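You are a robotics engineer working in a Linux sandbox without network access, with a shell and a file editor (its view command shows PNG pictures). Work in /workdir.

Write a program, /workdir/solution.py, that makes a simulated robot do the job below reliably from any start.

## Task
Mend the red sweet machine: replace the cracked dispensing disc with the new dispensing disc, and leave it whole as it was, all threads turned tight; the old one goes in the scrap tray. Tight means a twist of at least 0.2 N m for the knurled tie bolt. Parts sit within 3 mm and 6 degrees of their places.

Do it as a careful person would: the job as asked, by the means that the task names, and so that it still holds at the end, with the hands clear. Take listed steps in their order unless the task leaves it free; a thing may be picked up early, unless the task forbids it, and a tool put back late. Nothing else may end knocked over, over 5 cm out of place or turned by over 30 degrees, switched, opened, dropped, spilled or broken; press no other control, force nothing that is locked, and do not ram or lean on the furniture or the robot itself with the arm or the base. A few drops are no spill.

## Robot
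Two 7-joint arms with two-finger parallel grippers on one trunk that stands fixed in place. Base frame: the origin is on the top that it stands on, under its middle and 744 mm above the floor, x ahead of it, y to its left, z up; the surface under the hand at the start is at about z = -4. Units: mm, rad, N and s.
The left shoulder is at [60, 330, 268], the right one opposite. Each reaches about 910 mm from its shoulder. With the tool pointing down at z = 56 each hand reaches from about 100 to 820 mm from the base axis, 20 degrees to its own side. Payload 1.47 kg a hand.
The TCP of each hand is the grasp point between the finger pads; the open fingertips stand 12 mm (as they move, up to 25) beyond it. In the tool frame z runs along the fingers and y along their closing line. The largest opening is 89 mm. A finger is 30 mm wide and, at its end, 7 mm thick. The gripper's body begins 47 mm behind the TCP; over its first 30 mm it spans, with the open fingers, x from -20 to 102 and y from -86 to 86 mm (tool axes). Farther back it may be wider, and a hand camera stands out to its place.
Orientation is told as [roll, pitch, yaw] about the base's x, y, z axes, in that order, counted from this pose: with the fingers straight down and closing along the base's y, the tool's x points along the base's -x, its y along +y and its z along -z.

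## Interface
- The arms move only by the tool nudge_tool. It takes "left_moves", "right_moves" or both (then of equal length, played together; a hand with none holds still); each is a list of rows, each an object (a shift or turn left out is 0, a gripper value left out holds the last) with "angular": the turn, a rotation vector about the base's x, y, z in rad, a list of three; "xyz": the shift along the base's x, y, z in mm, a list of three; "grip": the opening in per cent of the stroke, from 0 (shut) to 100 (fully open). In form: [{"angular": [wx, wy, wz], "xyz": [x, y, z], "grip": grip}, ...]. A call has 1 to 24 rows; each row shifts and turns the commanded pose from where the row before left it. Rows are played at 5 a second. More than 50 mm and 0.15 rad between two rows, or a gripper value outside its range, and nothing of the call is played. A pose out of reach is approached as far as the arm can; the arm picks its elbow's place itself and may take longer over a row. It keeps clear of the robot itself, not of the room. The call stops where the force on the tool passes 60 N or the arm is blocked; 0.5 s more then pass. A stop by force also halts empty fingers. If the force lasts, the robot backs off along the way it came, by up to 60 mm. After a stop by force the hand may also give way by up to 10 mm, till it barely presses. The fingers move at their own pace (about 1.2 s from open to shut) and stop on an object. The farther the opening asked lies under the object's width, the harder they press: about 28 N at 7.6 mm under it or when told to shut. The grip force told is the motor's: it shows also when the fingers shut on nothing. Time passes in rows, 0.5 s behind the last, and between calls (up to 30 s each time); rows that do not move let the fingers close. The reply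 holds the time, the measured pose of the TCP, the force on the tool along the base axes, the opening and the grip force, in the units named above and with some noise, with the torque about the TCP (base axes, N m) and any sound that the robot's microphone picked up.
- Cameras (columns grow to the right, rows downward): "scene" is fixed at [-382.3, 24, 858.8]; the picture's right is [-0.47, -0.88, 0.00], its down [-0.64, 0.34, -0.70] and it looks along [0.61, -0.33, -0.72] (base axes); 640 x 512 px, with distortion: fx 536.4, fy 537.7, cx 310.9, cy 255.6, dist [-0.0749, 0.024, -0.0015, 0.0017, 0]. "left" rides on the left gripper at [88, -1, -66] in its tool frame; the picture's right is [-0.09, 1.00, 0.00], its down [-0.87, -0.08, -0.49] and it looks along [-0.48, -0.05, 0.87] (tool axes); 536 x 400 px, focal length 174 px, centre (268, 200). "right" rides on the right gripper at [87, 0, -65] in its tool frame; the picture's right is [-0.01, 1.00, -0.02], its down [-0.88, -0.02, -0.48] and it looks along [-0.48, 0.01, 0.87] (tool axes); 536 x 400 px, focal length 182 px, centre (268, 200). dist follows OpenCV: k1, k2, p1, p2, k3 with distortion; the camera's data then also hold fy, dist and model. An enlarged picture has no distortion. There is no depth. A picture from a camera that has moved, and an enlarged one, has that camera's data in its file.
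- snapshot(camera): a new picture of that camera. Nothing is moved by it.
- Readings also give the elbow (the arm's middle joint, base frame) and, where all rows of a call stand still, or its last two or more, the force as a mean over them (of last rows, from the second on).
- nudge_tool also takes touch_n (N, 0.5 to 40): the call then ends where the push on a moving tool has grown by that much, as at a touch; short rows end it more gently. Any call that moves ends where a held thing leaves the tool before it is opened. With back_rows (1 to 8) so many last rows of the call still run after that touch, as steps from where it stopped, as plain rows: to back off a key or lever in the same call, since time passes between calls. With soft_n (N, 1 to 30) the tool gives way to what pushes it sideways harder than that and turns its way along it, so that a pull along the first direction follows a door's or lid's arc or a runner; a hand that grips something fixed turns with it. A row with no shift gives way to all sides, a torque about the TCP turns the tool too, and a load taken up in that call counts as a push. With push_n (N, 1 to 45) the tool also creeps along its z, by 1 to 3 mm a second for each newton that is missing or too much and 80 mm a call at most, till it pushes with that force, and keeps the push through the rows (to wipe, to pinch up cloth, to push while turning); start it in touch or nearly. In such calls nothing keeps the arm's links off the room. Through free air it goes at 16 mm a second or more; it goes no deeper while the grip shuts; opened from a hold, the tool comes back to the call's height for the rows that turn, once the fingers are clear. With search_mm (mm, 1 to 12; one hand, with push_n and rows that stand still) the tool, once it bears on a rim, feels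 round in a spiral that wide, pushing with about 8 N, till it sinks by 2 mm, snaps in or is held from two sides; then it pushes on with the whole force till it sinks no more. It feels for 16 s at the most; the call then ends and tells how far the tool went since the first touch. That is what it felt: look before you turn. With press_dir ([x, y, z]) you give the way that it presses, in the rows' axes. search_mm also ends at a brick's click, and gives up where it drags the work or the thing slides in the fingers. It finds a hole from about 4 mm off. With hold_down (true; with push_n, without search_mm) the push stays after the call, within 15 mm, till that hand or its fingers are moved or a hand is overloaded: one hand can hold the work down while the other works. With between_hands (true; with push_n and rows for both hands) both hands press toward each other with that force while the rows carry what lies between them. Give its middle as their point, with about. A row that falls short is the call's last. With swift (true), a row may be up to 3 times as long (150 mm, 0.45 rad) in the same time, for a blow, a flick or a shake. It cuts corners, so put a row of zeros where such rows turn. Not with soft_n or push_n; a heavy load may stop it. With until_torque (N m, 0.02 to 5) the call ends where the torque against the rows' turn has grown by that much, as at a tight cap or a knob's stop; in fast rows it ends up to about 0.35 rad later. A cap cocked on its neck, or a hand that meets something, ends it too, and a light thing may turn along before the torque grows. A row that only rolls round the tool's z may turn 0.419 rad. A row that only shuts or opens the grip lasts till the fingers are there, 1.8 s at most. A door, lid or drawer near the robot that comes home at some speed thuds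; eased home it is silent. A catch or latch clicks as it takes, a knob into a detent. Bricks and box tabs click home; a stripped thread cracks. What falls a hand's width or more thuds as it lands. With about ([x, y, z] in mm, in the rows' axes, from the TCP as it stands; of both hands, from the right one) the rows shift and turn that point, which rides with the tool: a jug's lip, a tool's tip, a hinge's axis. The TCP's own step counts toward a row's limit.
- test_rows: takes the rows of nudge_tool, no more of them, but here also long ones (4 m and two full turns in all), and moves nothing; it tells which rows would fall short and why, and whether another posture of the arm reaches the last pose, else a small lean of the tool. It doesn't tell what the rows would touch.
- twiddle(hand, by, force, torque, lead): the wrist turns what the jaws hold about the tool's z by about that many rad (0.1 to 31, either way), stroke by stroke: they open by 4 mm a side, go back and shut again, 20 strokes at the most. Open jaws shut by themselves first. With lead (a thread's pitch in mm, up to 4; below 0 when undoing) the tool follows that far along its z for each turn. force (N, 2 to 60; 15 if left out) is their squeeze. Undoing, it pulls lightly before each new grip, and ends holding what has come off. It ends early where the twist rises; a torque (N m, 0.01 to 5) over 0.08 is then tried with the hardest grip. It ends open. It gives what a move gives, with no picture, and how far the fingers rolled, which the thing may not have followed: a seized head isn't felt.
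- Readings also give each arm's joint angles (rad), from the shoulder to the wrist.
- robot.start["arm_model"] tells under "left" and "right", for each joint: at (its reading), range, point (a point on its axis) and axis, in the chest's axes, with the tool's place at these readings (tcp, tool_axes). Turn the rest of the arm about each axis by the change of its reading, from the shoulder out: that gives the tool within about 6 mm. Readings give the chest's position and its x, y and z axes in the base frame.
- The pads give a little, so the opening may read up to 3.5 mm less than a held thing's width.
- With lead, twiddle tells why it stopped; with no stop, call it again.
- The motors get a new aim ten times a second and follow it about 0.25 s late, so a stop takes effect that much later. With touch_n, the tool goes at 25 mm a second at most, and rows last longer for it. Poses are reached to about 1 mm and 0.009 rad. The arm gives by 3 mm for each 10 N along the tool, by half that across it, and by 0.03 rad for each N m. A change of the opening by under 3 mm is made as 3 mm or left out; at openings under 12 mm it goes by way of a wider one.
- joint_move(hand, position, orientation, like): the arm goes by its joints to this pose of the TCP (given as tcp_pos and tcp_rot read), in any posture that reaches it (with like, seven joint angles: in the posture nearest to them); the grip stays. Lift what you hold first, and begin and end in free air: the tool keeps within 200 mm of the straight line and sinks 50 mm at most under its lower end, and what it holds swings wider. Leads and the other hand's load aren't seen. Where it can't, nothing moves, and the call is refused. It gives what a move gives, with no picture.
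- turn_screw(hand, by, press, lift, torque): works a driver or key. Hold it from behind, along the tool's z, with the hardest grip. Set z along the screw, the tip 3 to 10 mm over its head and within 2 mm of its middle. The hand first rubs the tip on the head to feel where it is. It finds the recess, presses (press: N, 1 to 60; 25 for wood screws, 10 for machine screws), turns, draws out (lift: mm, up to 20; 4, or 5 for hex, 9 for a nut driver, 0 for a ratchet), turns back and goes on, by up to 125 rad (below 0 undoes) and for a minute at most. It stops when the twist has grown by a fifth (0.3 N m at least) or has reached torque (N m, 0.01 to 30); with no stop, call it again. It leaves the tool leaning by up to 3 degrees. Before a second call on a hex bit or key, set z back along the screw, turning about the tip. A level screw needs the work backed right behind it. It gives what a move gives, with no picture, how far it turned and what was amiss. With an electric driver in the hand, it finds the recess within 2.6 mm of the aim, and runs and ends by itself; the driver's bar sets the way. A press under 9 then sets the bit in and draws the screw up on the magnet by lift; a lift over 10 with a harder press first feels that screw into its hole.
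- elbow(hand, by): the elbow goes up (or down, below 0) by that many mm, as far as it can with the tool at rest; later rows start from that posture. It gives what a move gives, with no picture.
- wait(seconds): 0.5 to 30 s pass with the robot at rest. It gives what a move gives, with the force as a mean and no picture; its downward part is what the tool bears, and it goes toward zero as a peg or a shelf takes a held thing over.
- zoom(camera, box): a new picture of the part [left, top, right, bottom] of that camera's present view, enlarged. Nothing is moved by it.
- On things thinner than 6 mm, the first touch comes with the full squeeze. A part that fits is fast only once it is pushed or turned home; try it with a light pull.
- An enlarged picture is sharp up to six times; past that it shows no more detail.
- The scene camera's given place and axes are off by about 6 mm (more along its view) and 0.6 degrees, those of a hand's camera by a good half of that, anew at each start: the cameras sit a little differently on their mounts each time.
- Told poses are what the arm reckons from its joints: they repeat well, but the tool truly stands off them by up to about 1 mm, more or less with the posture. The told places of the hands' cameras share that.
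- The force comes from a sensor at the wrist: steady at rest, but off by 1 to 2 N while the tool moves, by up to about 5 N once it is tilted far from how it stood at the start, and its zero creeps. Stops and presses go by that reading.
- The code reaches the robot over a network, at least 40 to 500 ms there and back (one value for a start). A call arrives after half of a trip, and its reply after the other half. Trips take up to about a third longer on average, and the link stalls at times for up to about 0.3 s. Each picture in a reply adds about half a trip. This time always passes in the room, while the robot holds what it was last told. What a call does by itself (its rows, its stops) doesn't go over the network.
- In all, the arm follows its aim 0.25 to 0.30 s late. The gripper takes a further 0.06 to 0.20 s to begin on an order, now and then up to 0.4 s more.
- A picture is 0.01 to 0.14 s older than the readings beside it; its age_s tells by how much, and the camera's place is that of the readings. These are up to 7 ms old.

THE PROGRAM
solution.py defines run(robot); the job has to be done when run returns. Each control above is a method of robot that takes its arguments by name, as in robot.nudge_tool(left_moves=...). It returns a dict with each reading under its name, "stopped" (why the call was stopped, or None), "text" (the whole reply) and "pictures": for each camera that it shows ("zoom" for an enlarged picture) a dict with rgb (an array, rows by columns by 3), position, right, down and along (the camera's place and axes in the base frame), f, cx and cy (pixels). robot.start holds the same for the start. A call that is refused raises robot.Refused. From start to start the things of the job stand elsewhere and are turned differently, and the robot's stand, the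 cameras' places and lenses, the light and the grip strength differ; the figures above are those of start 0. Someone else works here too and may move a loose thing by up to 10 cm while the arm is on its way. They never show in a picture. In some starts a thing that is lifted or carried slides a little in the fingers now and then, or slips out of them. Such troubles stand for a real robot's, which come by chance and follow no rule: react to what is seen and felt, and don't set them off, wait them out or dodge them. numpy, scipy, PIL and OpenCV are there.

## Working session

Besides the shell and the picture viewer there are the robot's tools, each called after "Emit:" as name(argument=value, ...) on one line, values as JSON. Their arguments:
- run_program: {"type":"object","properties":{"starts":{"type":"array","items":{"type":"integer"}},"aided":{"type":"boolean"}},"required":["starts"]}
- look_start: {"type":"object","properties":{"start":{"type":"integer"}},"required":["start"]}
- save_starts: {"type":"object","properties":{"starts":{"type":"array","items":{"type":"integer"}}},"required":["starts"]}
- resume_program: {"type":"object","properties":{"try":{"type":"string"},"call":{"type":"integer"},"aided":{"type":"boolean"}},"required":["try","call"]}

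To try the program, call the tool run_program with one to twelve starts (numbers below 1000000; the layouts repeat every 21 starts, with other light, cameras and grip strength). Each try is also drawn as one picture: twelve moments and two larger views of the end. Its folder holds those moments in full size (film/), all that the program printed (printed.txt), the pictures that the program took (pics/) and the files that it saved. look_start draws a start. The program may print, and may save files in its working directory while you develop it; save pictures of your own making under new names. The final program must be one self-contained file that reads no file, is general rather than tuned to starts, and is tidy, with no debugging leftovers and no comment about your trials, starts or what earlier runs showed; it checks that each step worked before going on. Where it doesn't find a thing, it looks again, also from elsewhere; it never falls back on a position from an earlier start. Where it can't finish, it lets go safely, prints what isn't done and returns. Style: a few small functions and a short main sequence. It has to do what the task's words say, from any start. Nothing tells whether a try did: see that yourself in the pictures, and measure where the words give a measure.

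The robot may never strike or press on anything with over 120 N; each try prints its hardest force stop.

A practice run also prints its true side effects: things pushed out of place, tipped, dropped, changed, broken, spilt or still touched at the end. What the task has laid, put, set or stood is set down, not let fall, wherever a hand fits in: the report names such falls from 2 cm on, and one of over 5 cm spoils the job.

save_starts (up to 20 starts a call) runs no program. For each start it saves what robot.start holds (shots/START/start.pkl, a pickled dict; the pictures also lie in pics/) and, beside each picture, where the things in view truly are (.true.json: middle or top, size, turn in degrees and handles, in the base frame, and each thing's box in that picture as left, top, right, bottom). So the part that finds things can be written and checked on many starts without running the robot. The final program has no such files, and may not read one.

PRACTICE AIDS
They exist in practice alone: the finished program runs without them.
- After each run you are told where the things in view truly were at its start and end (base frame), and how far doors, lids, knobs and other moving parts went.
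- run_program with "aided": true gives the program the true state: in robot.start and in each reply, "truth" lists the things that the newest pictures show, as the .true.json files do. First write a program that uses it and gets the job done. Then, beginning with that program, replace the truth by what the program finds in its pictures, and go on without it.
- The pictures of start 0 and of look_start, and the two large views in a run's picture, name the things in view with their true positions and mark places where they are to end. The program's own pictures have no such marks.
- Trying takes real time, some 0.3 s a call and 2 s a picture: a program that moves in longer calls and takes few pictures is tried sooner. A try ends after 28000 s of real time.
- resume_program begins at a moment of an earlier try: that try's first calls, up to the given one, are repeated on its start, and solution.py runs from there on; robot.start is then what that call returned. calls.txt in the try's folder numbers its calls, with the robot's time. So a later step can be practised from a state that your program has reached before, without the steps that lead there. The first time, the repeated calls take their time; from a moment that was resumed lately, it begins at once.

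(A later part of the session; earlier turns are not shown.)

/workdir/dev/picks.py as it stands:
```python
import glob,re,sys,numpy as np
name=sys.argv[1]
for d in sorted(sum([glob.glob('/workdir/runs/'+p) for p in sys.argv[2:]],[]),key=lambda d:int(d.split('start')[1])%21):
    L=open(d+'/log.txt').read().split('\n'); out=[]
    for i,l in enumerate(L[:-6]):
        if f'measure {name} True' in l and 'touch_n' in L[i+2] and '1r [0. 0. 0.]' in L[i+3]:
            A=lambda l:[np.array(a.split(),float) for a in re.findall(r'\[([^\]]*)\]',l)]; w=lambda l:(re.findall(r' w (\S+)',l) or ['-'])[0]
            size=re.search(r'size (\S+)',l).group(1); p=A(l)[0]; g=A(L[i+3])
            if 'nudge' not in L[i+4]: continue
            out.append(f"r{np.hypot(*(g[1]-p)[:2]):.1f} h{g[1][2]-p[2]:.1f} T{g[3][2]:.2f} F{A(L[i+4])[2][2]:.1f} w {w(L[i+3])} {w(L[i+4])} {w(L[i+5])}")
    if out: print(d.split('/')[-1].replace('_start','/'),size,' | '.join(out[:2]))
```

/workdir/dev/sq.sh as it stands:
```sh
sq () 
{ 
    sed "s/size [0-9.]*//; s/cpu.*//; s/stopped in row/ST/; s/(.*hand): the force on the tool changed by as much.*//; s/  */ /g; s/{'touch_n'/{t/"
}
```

```bash
cd /workdir; source dev/sq.sh; cat > dev/slips.sh <<'E'
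source /workdir/dev/sq.sh
for r in "$@"; do echo "== $r"; grep -v ' \. dev' /workdir/runs/$r/log.txt | grep -B${B:-3} "PRINT.*slipped" | sq | sed 's/: the held thing left the tool; the commanded pose is now the measured one/ LEFT/; s/(\(left\|right\) hand)//; s/PRINT Mishap: //; s/ slipped.*//' | cut -d' ' -f3- | grep -v '^--' | cut -c1-165; done
E
bash dev/slips.sh 036_start145 036_start166 036_start147 036_start156;  python3 dev/picks.py collar '036_*' | cut -c1-120
```

```text
== 036_start145
. joint r [ 2.3 -0.69 0.57 2.44 -0.24 1.45 1.83] > [-171.3 -183.3 294. ] F [-0.1 0.8 -0.1] T [-0.18 0.01 -0.04] w 28.1 
. joint r [ 2.45 -0.35 0.61 2.6 -0.39 1.13 2.23] > [-208.4 -204.5 158.6] F [-0.6 0.6 -0.2] T [-0.17 -0.04 -0.05] w 28.1 
. nudge r 4r [ -0.2 0.1 -90.6] -0.00 > [-207.6 -204.3 67.5] F [0. 0.6 0.2] T [-0.15 0. -0.04] w 0.0 ST 4  LEFT 
the tie bolt
REFUSED joint_move [ 2.47 -0.09 0.16 1.92 -0.32 2.11 -0.43] [-124.85 -138.23 337.72] it found no way there; nothing moved
REFUSED joint_move [ 2.33 -0.32 0.38 2.08 -0.16 2.2 -0.36] [ -93.17 -224.06 354.44] it found no way there; nothing moved
. joint r [ 2.29 -0.27 0.31 2.12 -0.47 0.91 1.07] > [-326.2 -23.3 357.9] F [-0.8 -2.7 7.9] T [-0.24 -0.1 -0.05] w 0.0 stopped  LEFT thud, thud
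the tie bolt
== 036_start166
. nudge r 1r [0. 0. 0.] 0.00 > [ 523.6 -419.8 36.2] F [ 0.7 -0.2 0.8] T [-0.02 0.14 0. ] w 16.8 
. nudge r 1r [ 0. 0. 10.] 0.00 > [ 523.3 -420.6 46.6] F [ 0.6 -0.5 -0.5] T [ 0.04 0.08 -0.01] w 16.8 
. nudge r 8r [ 0.3 0.8 104.6] 0.00 > [ 524.1 -420. 117. ] F [ 0.6 -0.5 1. ] T [ 0.08 0.1 -0.01] w 0.0 ST 6  LEFT 
the collar
. nudge r 1r [ 0. 0. 10.] 0.00 > [ 533.6 -426.6 45.8] F [ 0.4 -0.2 -0.4] T [ 0.01 0.06 -0.01] w 17.5 
. nudge r 8r [ 0.3 0.4 105.1] 0.00 > [ 533.9 -425.6 151.5] F [ 0.7 -0.2 0.6] T [ 0.04 0.12 -0.01] w 18.0 
. joint r [-0.17 0.14 -0.03 2.11 0. 0.9 2.43] > [ 533.7 -425.8 151.1] F [ 0.9 -0.4 0.5] T [ 0.07 0.14 -0.01] w 0.0 stopped  LEFT 
the collar
== 036_start147
. nudge r 1r [0. 0. 0.] 0.00 > [ 187.7 -112.7 116.6] F [ 0.3 -3.3 1. ] T [-0.01 -0.03 0.07] w 16.3 
. nudge r 1r [ 0. 0. 10.] 0.00 > [ 187.6 -112.5 126.2] F [ 1.6 -2.9 -1.5] T [-0.06 -0.09 0.13] w 16.3 
. nudge r 8r [ 0.1 -0.2 105.4] -0.00 > [ 187.8 -111.6 180.4] F [-0.1 0. -0.2] T [-0.01 -0.02 0. ] w 0.0 ST 5  LEFT 
the collar
== 036_start156
. nudge l 1r [0. 0. 0.] 0.00 > [518.4 620.9 38.8] F [-0.5 0.2 0.3] T [-0.05 -0.05 0.02] w 18.0 
. nudge l 1r [ 0. 0. 10.] 0.00 > [518. 620.4 48.4] F [ 0.2 0.4 -1.2] T [-0.13 0.05 0.01] w 18.0 
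. nudge l 8r [ 0.4 0.5 105.4] 0.00 > [518.5 621.2 148. ] F [ 0.4 -0.1 1.3] T [0.03 0.05 0.01] w 0.0 ST 8  LEFT 
the collar
. nudge l 1r [0. 0. 0.] 0.00 > [507.6 670.9 38.5] F [0.3 0.5 0.6] T [0.03 0.02 0. ] w 18.0 
. nudge l 1r [ 0. 0. 10.] 0.00 > [507.4 671.3 48.8] F [-0.2 0.8 0.5] T [-0.05 -0.01 0.01] w 18.4 
. nudge l 8r [ 0.2 -0.4 104.7] -0.00 > [506.6 671.5 107.9] F [-0.3 0.7 0.3] T [-0.09 -0.03 0. ] w 0.0 ST 5  LEFT 
the collar
036/147 0.944 r45.4 h42.2 T0.07 F-1.5 w 16.3 16.3 0.0 | r47.4 h42.8 T0.00 F-1.1 w 17.0 17.0 17.0
036/148 1.038 r51.4 h44.9 T-0.03 F-1.3 w 18.0 18.0 18.0 | r51.0 h45.4 T0.01 F-1.4 w 18.0 18.0 18.0
036/149 1.030 r50.6 h45.0 T0.03 F-0.9 w 18.0 18.0 18.0 | r51.5 h44.8 T0.01 F-0.8 w 17.7 17.7 17.7
036/150 1.003 r49.5 h44.8 T-0.03 F-2.2 w 17.6 17.6 17.6 | r49.8 h43.8 T0.00 F-2.6 w 17.6 17.6 17.6
036/151 0.964 r48.5 h44.0 T0.07 F-2.0 w 16.8 16.8 16.8 | r47.3 h44.3 T0.05 F-1.2 w 16.8 16.8 16.8
036/152 0.945 r47.0 h43.8 T-0.01 F-0.9 w 16.9 16.9 16.9 | r47.1 h43.0 T-0.01 F-1.3 w 16.6 16.6 0.0
036/153 0.969 r47.4 h43.4 T-0.03 F-2.3 w 16.7 16.7 16.7 | r47.5 h44.4 T0.01 F-2.5 w 16.7 16.7 16.7
036/154 1.004 r49.9 h43.5 T0.01 F-1.2 w 17.5 17.5 17.5 | r49.8 h44.8 T0.02 F-1.6 w 17.1 17.1 17.1
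036/155 1.027 r50.7 h44.1 T-0.01 F-0.9 w 17.6 17.6 17.6 | r52.0 h46.5 T0.04 F-0.9 w 18.0 18.0 18.0
036/156 1.019 r51.2 h45.3 T-0.03 F-1.3 w 18.0 18.0 18.0 | r50.3 h45.1 T0.02 F-1.2 w 18.0 18.0 0.0
036/166 0.967 r48.1 h43.1 T0.02 F-0.6 w 16.8 16.8 16.8 | r46.8 h43.8 T0.00 F-0.5 w 16.8 16.8 0.0
036/145 0.968 r48.8 h44.4 T0.01 F-3.4 w 16.7 16.7 16.7 | r48.1 h43.9 T0.07 F-3.4 w 16.7 16.7 16.7
```

```bash
cd /workdir; ls; ls runs | tail -30; wc -l src/*
```

```text
__pycache__
dev
mont.py
pics
runs
shots
solution.py
src
start0
030_start136
030_start137
031_start129
032_start129
033_start130
034_start126
035_start106
035_start138
035_start139
035_start140
035_start141
035_start142
035_start143
035_start144
035_start145
035_start146
035_start25
035_start40
036_start145
036_start147
036_start148
036_start149
036_start150
036_start151
036_start152
036_start153
036_start154
036_start155
036_start156
036_start166
   73 src/a_head.py
  192 src/b_shapes.py
  137 src/c_vision.py
  170 src/d_arm.py
  150 src/e_plan.py
  237 src/f_find.py
  311 src/g_work.py
   55 src/h_main.py
 1325 total
```

```bash
cd /workdir; cat src/a_head.py src/b_shapes.py src/c_vision.py src/d_arm.py
```

```text
"""Mend the red sweet machine: take it apart, swap the dispensing disc, build it up again.

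Lengths are in mm and angles in rad. A pose is a 4 x 4 matrix in the base frame.
"""
from contextlib import suppress
from dataclasses import dataclass
from itertools import product

import cv2
import numpy as np
from numpy.linalg import inv, norm
from scipy.optimize import least_squares
from scipy.sparse.csgraph import dijkstra
from scipy.spatial.transform import Rotation

PI = np.pi
UP = np.array([0., 0., 1.])
DOWN = np.diag([-1., 1., -1., 1.])
SIDES = ("left", "right")
TABLE = np.array([650, 420])  # half its length and depth
THREAD = 5.5  # how far the tie bolt screws in; its pitch is 1 mm
TIGHT = .2  # N m
HOLD_DOWN = 9  # the push (N) that keeps the machine from turning with the bolt
rng = np.random.default_rng(0)


class Trouble(Exception):
    """A step did not work, which uses up so many of its tries."""

    def __init__(self, what, tries=1):
        super().__init__(what)
        self.tries = tries


class Refusal(Trouble):
    """A move could not be made."""


def frame(place=(0, 0, 0), turn=(0, 0, 0)):
    pose = np.eye(4)
    pose[:3, :3], pose[:3, 3] = Rotation.from_rotvec(turn).as_matrix(), place
    return pose


def spin(angle):
    return frame(turn=angle * UP)


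def lean(angle):
    return frame(turn=(0, angle, 0))


def around(count):
    return np.linspace(0, 2 * PI, count, endpoint=False)


def raised(pose, height):
    return frame(height * UP) @ pose


def moved(points, pose):
    return points @ pose[:3, :3].T.astype(points.dtype) + pose[:3, 3].astype(points.dtype)


def yaw_of(pose):
    return np.arctan2(-pose[0, 1], pose[1, 1])


def apart(a, b):
    """Level distance between two poses."""
    return norm(a[..., :2, 3] - b[..., :2, 3], axis=-1)


# ---------------------------------------------------------------- what the things look like
# An outline is a list of edge points: place, direction of the edge, side from which it shows.

def ring(radius, z, facing=0, at=(0, 0)):
    """A level circle that shows from above (facing 0), from outside (1) or from inside (-1)."""
    angles = around(int(10 + radius * .8))
    out = np.stack([np.cos(angles), np.sin(angles), 0 * angles], 1)
    return np.stack([radius * out + (*at, z), np.cross(UP, out), facing * out + (not facing) * UP], 1)


def rings(*circles):
    return np.vstack([ring(*circle) for circle in circles])


def lines(corners, gap, facing=UP):
    """Straight edges from corner to corner."""
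    edges = []
    for a, b in zip(np.array(corners[:-1], float), corners[1:]):
        count = max(2, round(norm(b - a) / gap))
        edges += [(a + (b - a) * (k + .5) / count, (b - a) / norm(b - a), facing) for k in range(count)]
    return np.array(edges)


def oblong(x, y, z, gap):
    return lines([(x, y, z), (-x, y, z), (-x, -y, z), (x, -y, z), (x, y, z)], gap)


def placed(outline, pose):
    edges = outline @ pose[:3, :3].T
    edges[:, 0] += pose[:3, 3]
    return edges


def unhidden(outline):
    return outline * [[1], [1], [0]]


def holes(radius, z, out, angles):
    return np.vstack([placed(ring(radius, z, at=(0, -out)), spin(angle)) for angle in angles])


def block(middle, half, radius=0, turn=(0, 0, 0)):
    """A solid to keep clear of: a box whose upright edges are rounded outward by `radius`."""
    return frame(middle, turn), np.float32(half), radius


def drum(radius, foot, top):
    return block((0, 0, (foot + top) / 2), (0, 0, (top - foot) / 2), radius)


def pinches(out, top, floor, angles, tilts):
    """Poses of the fingertips on a rim or stud `out` from a part's axis, reaching down to `floor`."""
    return np.array([spin(angle) @ frame((0, -out, top)) @ spin(flip) @ lean(tilt) @ DOWN
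                     @ frame(UP * (top - floor - 14 * abs(np.sin(tilt))) / abs(np.cos(tilt)))
                     for angle, flip, tilt in product(angles, (0, PI) if out else (0,), tilts)])


def bites(radius, z):
    """Poses of the fingertips on both faces of a flat rim, slanting in from its underside."""
    return frame((6 - radius, 0, z)) @ lean(-.7 - PI / 2) @ DOWN @ frame(8 * UP) @ np.array([spin(PI / 2), spin(-PI / 2)])


@dataclass(eq=False)
class Thing:
    """Something in the room. Its measures are those of middling size, and `size` scales them."""
    name: str
    outline: np.ndarray
    blocks: list
    repeat: float = 0  # the turn after which it looks the same again; 0 for a round thing
    pose: np.ndarray = None
    size: float = 1
    least: float = .2  # the agreement from which it counts as seen
    loose: float = .8  # how closely it keeps to its outline
    rest: tuple = (0, 0)  # its height and lean when it lies on the table
    tumble: float = 0  # how far it may lean from that after a fall, on either face
    guises: list = ()  # other outlines that it may then show
    askew: bool = False  # it has come to lie so, or is hard to get at

    def lying(self, place, yaw):
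        return frame(place + self.rest[0] * self.size * UP) @ spin(yaw) @ lean(self.rest[1])

    def edges(self, pose=None):
        return placed(self.outline * self.size, self.pose if pose is None else pose)

    def distance(self, points):
        """How far points are from it; below 0 inside."""
        gaps = []
        for middle, half, radius in self.blocks:
            x, y, z = np.moveaxis(abs(moved(moved(points, inv(self.pose)) / self.size, inv(middle))) - half, -1, 0)
            side = np.hypot(np.maximum(x, 0), np.maximum(y, 0)) + np.minimum(np.maximum(x, y), 0) - radius
            gaps.append(np.hypot(np.maximum(side, 0), np.maximum(z, 0)) + np.minimum(np.maximum(side, z), 0))
        return np.min(gaps, 0) * self.size


@dataclass(eq=False)
class Part(Thing):
    """A part of the machine."""
    tumble: float = .9
    seat: float = 0  # its height over the table when it is fitted
    rise: float = 0  # how far it has to rise to come free
    holds: list = ()  # (width, fingertip poses): first the usual hold, then those for when it lies askew
    yaw: float = 0  # how it was turned in the machine
    lost: bool = False
    upturned: bool = False
    hold: int = 0  # which of the holds is in use
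    held: np.ndarray = None  # its pose in the tool frame while it is carried

    @property
    def width(self):
        return self.holds[self.hold][0] * self.size

    @property
    def opening(self):
        return max(32 if self.askew else 24, self.width + 13)

    @property
    def lift(self):
        return max(115, self.rise * self.size + 22)

    @property
    def faces(self):
        """Its poses in its own place: as it is, and turned over."""
        heights = self.outline[:, 0, 2] * self.size
        return np.eye(4), frame((heights.min() + heights.max()) * UP) @ lean(PI)

    @property
    def grasps(self):
        """The tool's poses in the part's frame."""
        poses = self.holds[self.hold][1].copy()
        poses[:, :3, 3] *= self.size
        return poses @ frame(-fingertip(self.width) * UP)

    def backed(self, poses, distance):
        """Tool poses drawn back from it: upward, or along the fingers where it lies askew."""
        return poses @ frame(-distance * UP) if self.askew else raised(poses, distance)

    def balls(self, pose):
        """Small balls over its surface."""
        points = [moved(placed(ring(radius, z)[::5], middle)[:, 0] * self.size, pose)
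                  for middle, half, radius in self.blocks for z in np.linspace(-1, 1, 2 + int(half[2] / 20)) * half[2]]
        return np.pad(np.vstack(points), ((0, 0), (0, 1)), constant_values=3)


def machine_parts():
    """The bolt, lid, globe, collar, brush plate and the two discs."""
    tilts = (0, -.3, .3, -.55, .55, .75, -.75)
    sides = [lines([(0, y * sign, low), (0, y * sign, high)], 4, (-1, 0, 0))
             for y, low, high in ((3, -123, -2), (14.5, 1, 15)) for sign in (1, -1)]
    brush = frame((0, -29.9, 0))
    disc = dict(outline=np.vstack([rings((40.5, 11.7), (12.8, 28.4), (8.1, 28.4)), holes(10.1, 11.7, 27, around(3))]),
                blocks=[drum(41, 0, 12), drum(13, 12, 29)], repeat=2 * PI / 3, seat=83.2, rise=31,
                holds=[(24.5, pinches(0, 31, 15, around(12), tilts[:6])), (11.7, bites(40.5, 6))])
    return (
        Part("tie bolt", np.vstack([rings((14.3, 16), (14.3, 16, 1), (14.3, 0, 1), (3, -103.5, 1), (2.2, -122.6, 1)), *sides]),
             [drum(15, 0, 16), drum(3, -123, 0)], 2 * PI, seat=222.3 + THREAD, rise=118, rest=(14.5, 1.476), tumble=1.6,
             holds=[(29.2, pinches(0, 8, -6.9, [0], some)) for some in ([-.87], (-1.3, -1.85, -2.3))]),
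        Part("lid", rings((56.75, 10.8), (13.7, 38.5), (5.2, 38.5)), [drum(57, 0, 22), drum(14, 22, 39)], seat=183.8, rise=8,
             holds=[(26, pinches(0, 41, 27.5, around(12), some)) for some in (tilts[:3], tilts[3:5])]),
        Part("globe", rings((51, 83), (54, 83), (54, 71, 1), (51, 71, -1), (61.5, 54), (61.5, 29, 1), (51, 12, 1), (51, 0, -1)),
             [drum(62, 0, 83)], least=.13, seat=107.8, rise=15, tumble=1.6, guises=[unhidden(rings((53.5, 83), (52.5, 0)))],
             holds=[(3.8, pinches(51.6, 84, 73.5, around(12), (0, -.1, .1))), (3.8, pinches(51.6, 84, 72, [0], tilts[1:]))]),
        Part("collar", rings((58.85, 33.3), (56.25, 33.3), (43, 24.3), (58.85, 0, 1)), [drum(59, 0, 34)], seat=83.3, rise=40,
             guises=[placed(rings((58.85, 0), (52, 0), (43, -22)), lean(PI))], tumble=1.6,
             holds=[(17, pinches(49.5, 33, 19, (-2.4, -2, -1.6, -1.2, 1.2, 1.6, 2, 2.4), (0, -.07, .07))),
                    (17, pinches(49.5, 33, 4, [0], tilts[1:])), (8, lean(PI) @ pinches(55, 0, -18, [0], (-1, -.75, .75, 1)))]),
        Part("brush plate", np.vstack([rings((45.8, 4), (14, 4)), holes(10.5, 4, 28.85, (-1.92, 1.92)),
                                       placed(oblong(12.4, 8.8, 25.6, 4), brush)]), [drum(46, 0, 26)], 2 * PI, seat=96.8, rise=15,
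             holds=[(17, pinches(29.9, 26, 16, [0], tilts[:5])),
                    (24.8, brush @ pinches(0, 26, 14, (-PI / 2, PI / 2), tilts)), (4, bites(45.8, 2))]),
        Part("cracked disc", **disc), Part("new disc", **disc))


def furnishings():
    """The table, wall, leaflet, scrap tray, bolt stand, machine body and the robot's own fixed parts."""
    board = [(-215, -99, 0), (215, -99, 0), (215, 54, 272), (-215, 54, 272), (-215, -99, 0)]
    rulings = [lines([(-200, y, z), (200, y, z)], 50, (0, -.87, .5)) for y, z in ((-52, 87), (-4, 165))]
    flank = lines([(33, -33, 62), (33, -33, 0), (33, 33, 0), (33, 33, 62)], 20, (1, 0, 0))
    neighbours = [lines([(x, -380, 0), (x, 380, 0)], 50) for x in (-710, 710)]
    return (
        Thing("table", np.vstack([oblong(*TABLE, 0, 35), *neighbours]), [block((0, 0, -500), (3e3, 3e3, 500))], PI, least=.15),
        Thing("wall", None, [block((0, 895, 0), (3e3, 500, 3e3))] + [block((x, 0, 0), (500, 420, 300)) for x in (-1300, 1300)]),
        Thing("leaflet", np.vstack([lines(board, 30), *rulings]),
              [block((0, -18, 134), (228, 18, 170), turn=(-.51, 0, 0)), block((0, 45, 70), (228, 70, 80))], 2 * PI),
        Thing("scrap tray", oblong(75, 65, 30, 12), [block((0, 0, 16), (70, 60, 16), 10)], PI, least=.26, loose=6),
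        Thing("bolt stand", np.vstack([oblong(33, 33, 62, 8)] + [placed(flank, spin(angle)) for angle in around(4)]),
              [drum(55, 0, 75)], PI / 2),
        Thing("machine", rings((56.75, 194.6), (14.3, 238.3)), [drum(93, 0, 70), drum(78, 0, 84), drum(51, 84, 106)]),
        Thing("robot", None, [drum(54, 0, 100), block((-15, 0, 115), (45, 18, 42), 18),
                              block((-135, 0, 610), (0, 0, 520), 26, (0, -.264, 0))]
              + [block((60, y, 0), (80, 70, 8)) for y in (-330, 330)], pose=np.eye(4)))


# ---------------------------------------------------------------- seeing

class View:
    """A hand camera's picture, with its edges sorted by direction."""
    BINS = 16

    def __init__(self, picture):
        self.rgb, self.f, self.centre = picture["rgb"], picture["f"], (picture["cx"], picture["cy"])
        axes = np.transpose([picture[key] for key in ("right", "down", "along")])
        self.pose = frame(picture["position"], Rotation.from_matrix(axes).as_rotvec())
        self.tone = cv2.GaussianBlur(np.sqrt(self.rgb + np.float32(4)), (0, 0), .9)
        dx, dy = (cv2.Sobel(self.tone, -1, *order) for order in ((1, 0), (0, 1)))
        slope = np.sqrt((dx * dx + dy * dy).sum(2))
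        self.grain = max(.25, np.median(slope[slope > .01]))
        crest = cv2.Canny(*(np.int16(d * 100 / self.grain) for d in (dx, dy)), 100, 200, L2gradient=True) > 0
        self.strength = crest * slope / (slope + 2 * self.grain)
        self.heading = np.arctan2(2 * (dx * dy).sum(2), (dx * dx - dy * dy).sum(2)) / 2 + PI / 2
        self.clear = np.pad(np.ones(np.subtract(slope.shape, 4), bool), 2)

    def hide(self, centres, radii):
        """Mask what these balls cover."""
        rows, columns = np.indices(self.clear.shape)
        rays = np.dstack([columns - self.centre[0], rows - self.centre[1], np.full(rows.shape, self.f)])
        centres = moved(centres, inv(self.pose))
        reach = rays / norm(rays, axis=2, keepdims=True) @ centres.T
        self.clear &= (reach < np.sqrt((centres ** 2).sum(1) - radii ** 2)).all(2)
        self.strength *= self.clear

    def erase(self, edges):
        """Take no notice of what shows along these edges."""
        pixels, ways, seen = self.trace(edges)
        dashes = np.stack([pixels - 4 * ways, pixels + 4 * ways], 1)[seen].astype(np.int32)
        cv2.polylines(self.strength, dashes, False, 0, 1 + int(4 * self.f / norm(edges[0, 0] - self.pose[:3, 3])))

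    def project(self, points):
        local = moved(points, inv(self.pose))
        return local[..., :2] * (self.f / np.maximum(local[..., 2:], 1e-3)) + np.float32(self.centre)

    def trace(self, edges):
        """Pixels and picture directions of edge points, and which of them can be seen."""
        points, ways, facing = np.moveaxis(edges, -2, 0)
        pixels = self.project(points)
        ways = self.project(points + ways) - pixels
        pixels = np.clip(pixels, 0, np.float32(self.clear.shape[::-1]) - 1)
        seen = self.clear[pixels[..., 1].astype(int), pixels[..., 0].astype(int)]
        return pixels, ways, seen & (np.einsum("...i,...i", np.float32(self.pose[:3, 3]) - points, facing) >= 0)

    def evidence(self, slack):
        """For each direction and pixel: is there such an edge within `slack` pixels, more than by chance?"""
        size = 2 * round(slack) + 1
        maps = []
        for k in range(self.BINS):
            edges = self.strength * (np.cos(2 * (self.heading - k * PI / self.BINS)) > .88)
            near = cv2.GaussianBlur(cv2.dilate(edges, np.ones((size, size))), (0, 0), .4 + slack / 2)
            maps.append(near - .8 * cv2.blur(near, (5 * size + 10,) * 2))
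        return np.array(maps)


def agreement(views, outline, guesses, slack):
    """How well the outline lies on the pictures' edges, for each guess (place, turn, size)."""
    maps = [v.evidence(slack * v.f / np.median(norm(guesses[:, :3] - v.pose[:3, 3], axis=1))) for v in views]
    scores = []
    for some in np.array_split(np.float32(guesses), 1 + len(guesses) * len(outline) // 50000):
        turns = np.float32(Rotation.from_rotvec(-some[:, 3:6]).as_matrix()) * some[:, 6, None, None]
        edges = (np.float32(outline).reshape(-1, 3) @ turns).reshape(len(some), -1, 3, 3)
        edges[:, :, 0] += some[:, None, :3]
        total = count = 0
        for view, evidence in zip(views, maps):
            pixels, ways, seen = view.trace(edges)
            bins = np.rint(np.arctan2(ways[..., 1], ways[..., 0]) * (View.BINS / PI)).astype(int) % View.BINS
            pixels = np.rint(pixels).astype(int)
            total += (evidence[bins, pixels[..., 1], pixels[..., 0]] * seen).mean(1)
            count += seen.mean(1)
        scores.append(total / np.maximum(count, min(.6 * len(views), 2.7)))
    return np.concatenate(scores)


def search(views, outline, middle, reach, slack, fine, allowed=None):
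    """The pose and size of an outline, within a reach (shift, turn, size) of lying level at `middle`, and the agreement."""
    unit = np.r_[1, 1, 1, [1 / norm(outline[:, 0], axis=1).max()] * 4]
    low, high = np.r_[middle, 0, 0, 0, 1] + np.outer((-1, 1), reach)
    count = 2 * np.prod(np.maximum(1, reach / (slack * unit)))
    guesses = rng.uniform(low, high, (int(np.clip(count, 1000, 400000)), 7))
    if allowed:
        guesses = guesses[allowed(guesses)]
    guesses = guesses[np.argsort(-agreement(views, outline[::max(1, len(outline) // 30)], guesses, slack))]
    for keep, slack in zip((150, 80, 40, 20, 10, 5), np.geomspace(slack, fine, 6)):
        steps = rng.normal(size=(keep, int(np.clip(count / 20, 1800, 9000)) // keep, 7)) * unit * slack * .7
        steps[:, 0] = 0
        guesses = np.clip(guesses[:keep, None] + steps, low, high)
        scores = agreement(views, outline, guesses.reshape(-1, 7), slack).reshape(keep, -1)
        guesses = guesses[np.arange(keep), scores.argmax(1)][np.argsort(-scores.max(1))]
    return frame(guesses[0, :3], guesses[0, 3:6]), guesses[0, 6], scores.max()


def nearest_edges(view, edges, slack):
    """Look across each edge point for the picture's edge: its pixel, its normal and a weight."""
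    pixels, ways, seen = view.trace(edges)
    ways /= norm(ways, axis=1, keepdims=True) + 1e-9
    across = ways[:, ::-1] * (1, -1)
    steps = np.arange(-slack - 1, slack + 1.01, .25)
    spots = np.float32([pixels[:, None] + k * ways[:, None] + steps[:, None] * across[:, None] for k in range(-3, 4)])
    profile = np.mean([cv2.remap(view.tone, s, None, cv2.INTER_LINEAR, None, cv2.BORDER_REPLICATE) for s in spots], 0)
    slope, steps = norm(profile[:, 8:] - profile[:, :-8], axis=2) * 4 / view.grain, steps[4:-4]
    crests = np.pad(slope[:, 1:-1] * (slope[:, 1:-1] >= np.maximum(slope[:, 2:], slope[:, :-2])), ((0, 0), (1, 1)))
    best = (np.sqrt(crests) * np.exp(-(steps / slack) ** 2)).argmax(1)
    return pixels + steps[best, None] * across, across, seen * np.clip(crests[np.arange(len(best)), best] - .7, 0, 1)


def refine(model, spread, slacks, shown=None):
    """Fit small corrections x, of about the given spread, so that model(x) = [(view, edges)] meets the pictures.

    `shown` is a like list that tells where to look for the edges at first.
    """
    x = np.zeros(len(spread))
    for slack in slacks:
        hits = [nearest_edges(view, edges, slack) for view, edges in shown or model(x * spread)]

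        def misses(x):
            return np.concatenate([x] + [weight * ((view.project(edges[:, 0]) - pixels) * across).sum(1)
                                         for (view, edges), (pixels, across, weight) in zip(model(x * spread), hits)])
        x, shown = least_squares(misses, x, loss="cauchy", f_scale=5 if shown else max(.5, slack / 5), max_nfev=20).x, None
    return x * spread


def locate(views, edges, reach, slack=2, fine=.8, allowed=None):
    """The move, within a reach (shift, turn), that brings edges to where pictures show them, and the agreement there."""
    middle = (edges[:, 0].min(0) + edges[:, 0].max(0)) / 2
    edges = placed(edges, frame(-middle))
    best, _, score = search(views, edges, middle, (*reach, 0), slack, fine, allowed)

    def pose(x):
        return frame(x[:3]) @ best @ frame(turn=x[3:])
    x = refine(lambda x: [(view, placed(edges, pose(x))) for view in views], np.divide(reach, 5), (4, 3, 2))
    return pose(x) @ frame(-middle), score


# ---------------------------------------------------------------- the arms

def fingertip(opening):
    """How far the fingertips stand beyond the TCP."""
    return np.sqrt(54.7 ** 2 - (opening / 2 - 9) ** 2) - 29.5


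def hand_balls(opening):
    """Balls (x, y, z, radius) that fill the fingers, the gripper and its camera, in the tool frame."""
    y, tip = opening / 2, fingertip(opening)
    half = [(x, y + 5, tip - back, 9) for x in (-8, 8) for back in (8, 22, 38)]
    half += [(0, y + 18, tip - 58, 20), (0, y * .8 + 27, -62, 24), (0, 20, -80, 42), (0, 20, -115, 42)]
    pairs = [(x, y * sign, z, radius) for x, y, z, radius in half for sign in (1, -1)]
    return np.array(pairs + [(0, 0, -150, 46), (55, 0, -110, 25), (92, 0, -82, 34)])


FINGERS, IN_SIGHT, HAND = 12, 18, 23  # how many of these are fingers, show in the hand's camera, and are there in all
ELBOW, WRIST = 14, 24  # among the arm's balls
ORDINARY = (-PI, -PI, -2, .45, -PI, -1, -PI), (PI, PI, 2, 4, PI, PI, PI)  # postures that the robot takes as asked
FOLDED = np.array([[0, 0, 0, PI, 0, 0, 0]])
# Balls that fill the folded right arm: joints before the ball, its place from the shoulder, its radius.
ARM_BALLS = np.array([
    (0, 0, 0, -255, 66), (0, -75, 0, -235, 32), (0, 0, 0, -200, 52), (0, 0, 0, -150, 52), (0, 0, 0, -100, 52),
    (1, 0, 5, -50, 54), (1, 0, 0, 0, 58), (2, 0, 70, 0, 60), (2, 0, 70, 55, 52), (2, 0, 66, 112, 56),
    (2, 0, 0, 115, 54), (2, 0, 0, 160, 50), (3, 0, 0, 205, 50), (3, 25, 5, 255, 52), (3, 52, 12, 293, 56),
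    (4, 52, -68, 293, 54), (4, 90, -70, 250, 46), (4, 127, -62, 203, 50), (4, 130, 0, 195, 48), (4, 130, 0, 145, 46),
    (5, 130, 0, 90, 46), (5, 130, -25, 45, 44), (5, 130, -45, 0, 42), (5, 130, -45, -50, 48),
    (6, 130, 18, -50, 48), (6, 206, 0, -30, 50), (6, 206, 0, -85, 46), (6, 206, 0, -130, 46)])


class Linkage:
    """The geometry of one arm."""

    def __init__(self, side, start):
        self.side, self.model = side, {key: np.array(value) for key, value in start["arm_model"][side].items()}
        self.chest = frame(start["chest position"])
        self.chest[:3, :3] = np.transpose(start["chest axes"])
        self.flange = frame(self.model["tcp"], Rotation.from_matrix(self.model["tool_axes"].T).as_rotvec())
        self.shoulder = self.chest @ frame(self.model["point"][1])
        self.low, self.high = np.clip(self.model["range"].T, *ORDINARY)
        self.links = ARM_BALLS[:, 0].astype(int)
        mirror = (1, 1 if side == "right" else -1, 1)
        balls = np.c_[ARM_BALLS[:, 1:4] * mirror + self.shoulder[:3, 3], np.ones(len(ARM_BALLS))]
        self.riders = inv(self.frames(FOLDED)[0, self.links]) @ balls[..., None]

    def frames(self, postures):
        """The motion of the base and of each link, and last the tool's pose."""
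        chain = [np.tile(self.chest, (len(postures), 1, 1))]
        for point, axis, angles in zip(self.model["point"], self.model["axis"], (postures - self.model["at"]).T):
            joint = np.tile(np.eye(4), (len(postures), 1, 1))
            joint[:, :3, :3] = Rotation.from_rotvec(angles[:, None] * axis).as_matrix()
            joint[:, :3, 3] = point - joint[:, :3, :3] @ point
            chain.append(chain[-1] @ joint)
        return np.stack(chain + [chain[-1] @ self.flange], 1)

    def steer(self, postures, poses, rounds):
        """The postures nearest to the given ones that bring the tool to the poses, and whether they do."""
        points = np.c_[self.model["point"], np.ones(7)][..., None]
        for _ in range(rounds):
            chain = self.frames(postures)
            tools, axes = chain[:, 8], (chain[:, :7, :3, :3] @ self.model["axis"][..., None])[..., 0]
            levers = tools[:, None, :3, 3] - (chain[:, :7, :3] @ points)[..., 0]
            turns = Rotation.from_matrix(poses[..., :3, :3] @ tools[:, :3, :3].swapaxes(1, 2)).as_rotvec()
            error = np.c_[(poses[..., :3, 3] - tools[:, :3, 3]) / 300, turns]
            effect = np.concatenate([np.cross(axes, levers) / 300, axes], 2)
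            step = effect @ np.linalg.solve(effect.swapaxes(1, 2) @ effect + 1e-4 * np.eye(6), error[..., None])
            postures = postures + step[..., 0] / np.maximum(1, norm(step, axis=1))
        return postures, norm(error, axis=1) < .01

    def balls(self, postures, hand):
        """Places and radii of the balls that fill the arm and the hand."""
        chain = self.frames(postures)
        arm = (chain[:, self.links, :3] @ self.riders)[..., 0]
        held = hand[:, :3] @ chain[:, 8, :3, :3].swapaxes(1, 2) + chain[:, 8, None, :3, 3]
        return np.float32(np.hstack([arm, held])), np.float32(np.r_[ARM_BALLS[:, 4], hand[:, 3]])


class Arm(Linkage):
    """One arm's controls and readings."""

    def __init__(self, side, robot):
        super().__init__(side, robot.start)
        self.robot, self.reply, self.load, self.camera_fix = robot, robot.start, None, None
        self.missed = []  # postures that it has lately failed to get into
        self.lens = View(robot.start["pictures"][side])
        self.lens.pose = inv(self.tool) @ self.lens.pose

    def read(self, name):
        return np.array(self.reply[f"{self.side}_{name}"])

    @property
    def tool(self):
        return frame(self.read("tcp_pos"), Rotation.from_euler("xyz", self.read("tcp_rot")).as_rotvec()) @ DOWN

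    @property
    def posture(self):
        return self.read("joint angles")

    @property
    def opening(self):
        return float(self.read("grip_width"))

    @property
    def holding(self):
        return self.load is not None and self.opening > self.load.width * .4

    @property
    def hand(self):
        balls = hand_balls(self.opening)
        return balls if self.load is None else np.vstack([balls, self.load.balls(self.load.held)])

    def call(self, control, **arguments):
        """Run a control. True if it ended at a touch or a twist that was asked for."""
        try:
            self.reply = getattr(self.robot, control)(**arguments)
        except self.robot.Refused as refusal:
            raise Refusal(f"a move was refused: {refusal}")
        stop = self.reply["stopped"] or ""
        if self.load and ("left the tool" in stop or not self.holding):
            raise Trouble(f"the {self.load.name} slipped out of the fingers")
        if stop and "asked" not in stop:
            raise Trouble(stop)
        return bool(stop)

    def nudge(self, shift, turn=(0, 0, 0), pace=40, swing=.14, opening=None, **stops):
        """Shift and turn the tool in even rows of at most `pace` and `swing`."""
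        count = int(max(norm(shift) / pace, norm(turn) / swing)) + 1
        row = {"xyz": np.divide(shift, count).tolist(), "angular": np.divide(turn, count).tolist()}
        if opening:
            row["grip"] = opening / .89
        return any(self.call("nudge_tool", **{f"{self.side}_moves": [row] * min(24, left)}, **stops)
                   for left in range(count, 0, -24))

    def glide(self, pose, **options):
        turn = Rotation.from_matrix(pose[:3, :3] @ self.tool[:3, :3].T).as_rotvec()
        return self.nudge(pose[:3, 3] - self.tool[:3, 3], turn, **options)

    def grip(self, opening):
        self.load = None
        self.call("nudge_tool", **{f"{self.side}_moves": [{"grip": opening / .89}]})

    def jump(self, posture):
        """Move by the joints. True if the arm then has this posture."""
        pose = self.frames(posture[None])[0, 8] @ DOWN
        try:
            self.call("joint_move", hand=self.side, position=pose[:3, 3].tolist(), like=posture.tolist(),
                      orientation=Rotation.from_matrix(pose[:3, :3]).as_euler("xyz").tolist())
        except Refusal:
            return False
        return np.ptp(self.balls(np.array([posture, self.posture]), self.hand)[0], axis=0).max() < 35

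    def look(self, edges=None, margin=0):
        """A picture from this hand, enlarged around the given edges, with the hand's own shape masked."""
        if edges is None:
            view = View(self.robot.snapshot(camera=self.side)["pictures"][self.side])
        else:
            whole = np.array(self.lens.rgb.shape[1::-1])
            points = np.vstack([edges[:, 0] + margin * way for way in np.r_[np.eye(3), -np.eye(3)]])
            pixels = self.lens.project(moved(points, inv(self.tool)))
            half = whole * np.clip(np.max((np.ptp(pixels, axis=0) + 16) / whole), 1 / 6, 1) / 2
            middle = np.clip((pixels.min(0) + pixels.max(0)) / 2, half, whole - half)
            box = np.r_[middle - half, middle + half].astype(int).tolist()
            view = View(self.robot.zoom(camera=self.side, box=box)["pictures"]["zoom"])
        if self.camera_fix is not None:
            view.pose = view.pose @ self.camera_fix
        fingers = hand_balls(self.opening)[:IN_SIGHT]
        view.hide(moved(fingers[:, :3], self.tool), fingers[:, 3])
        return view
```

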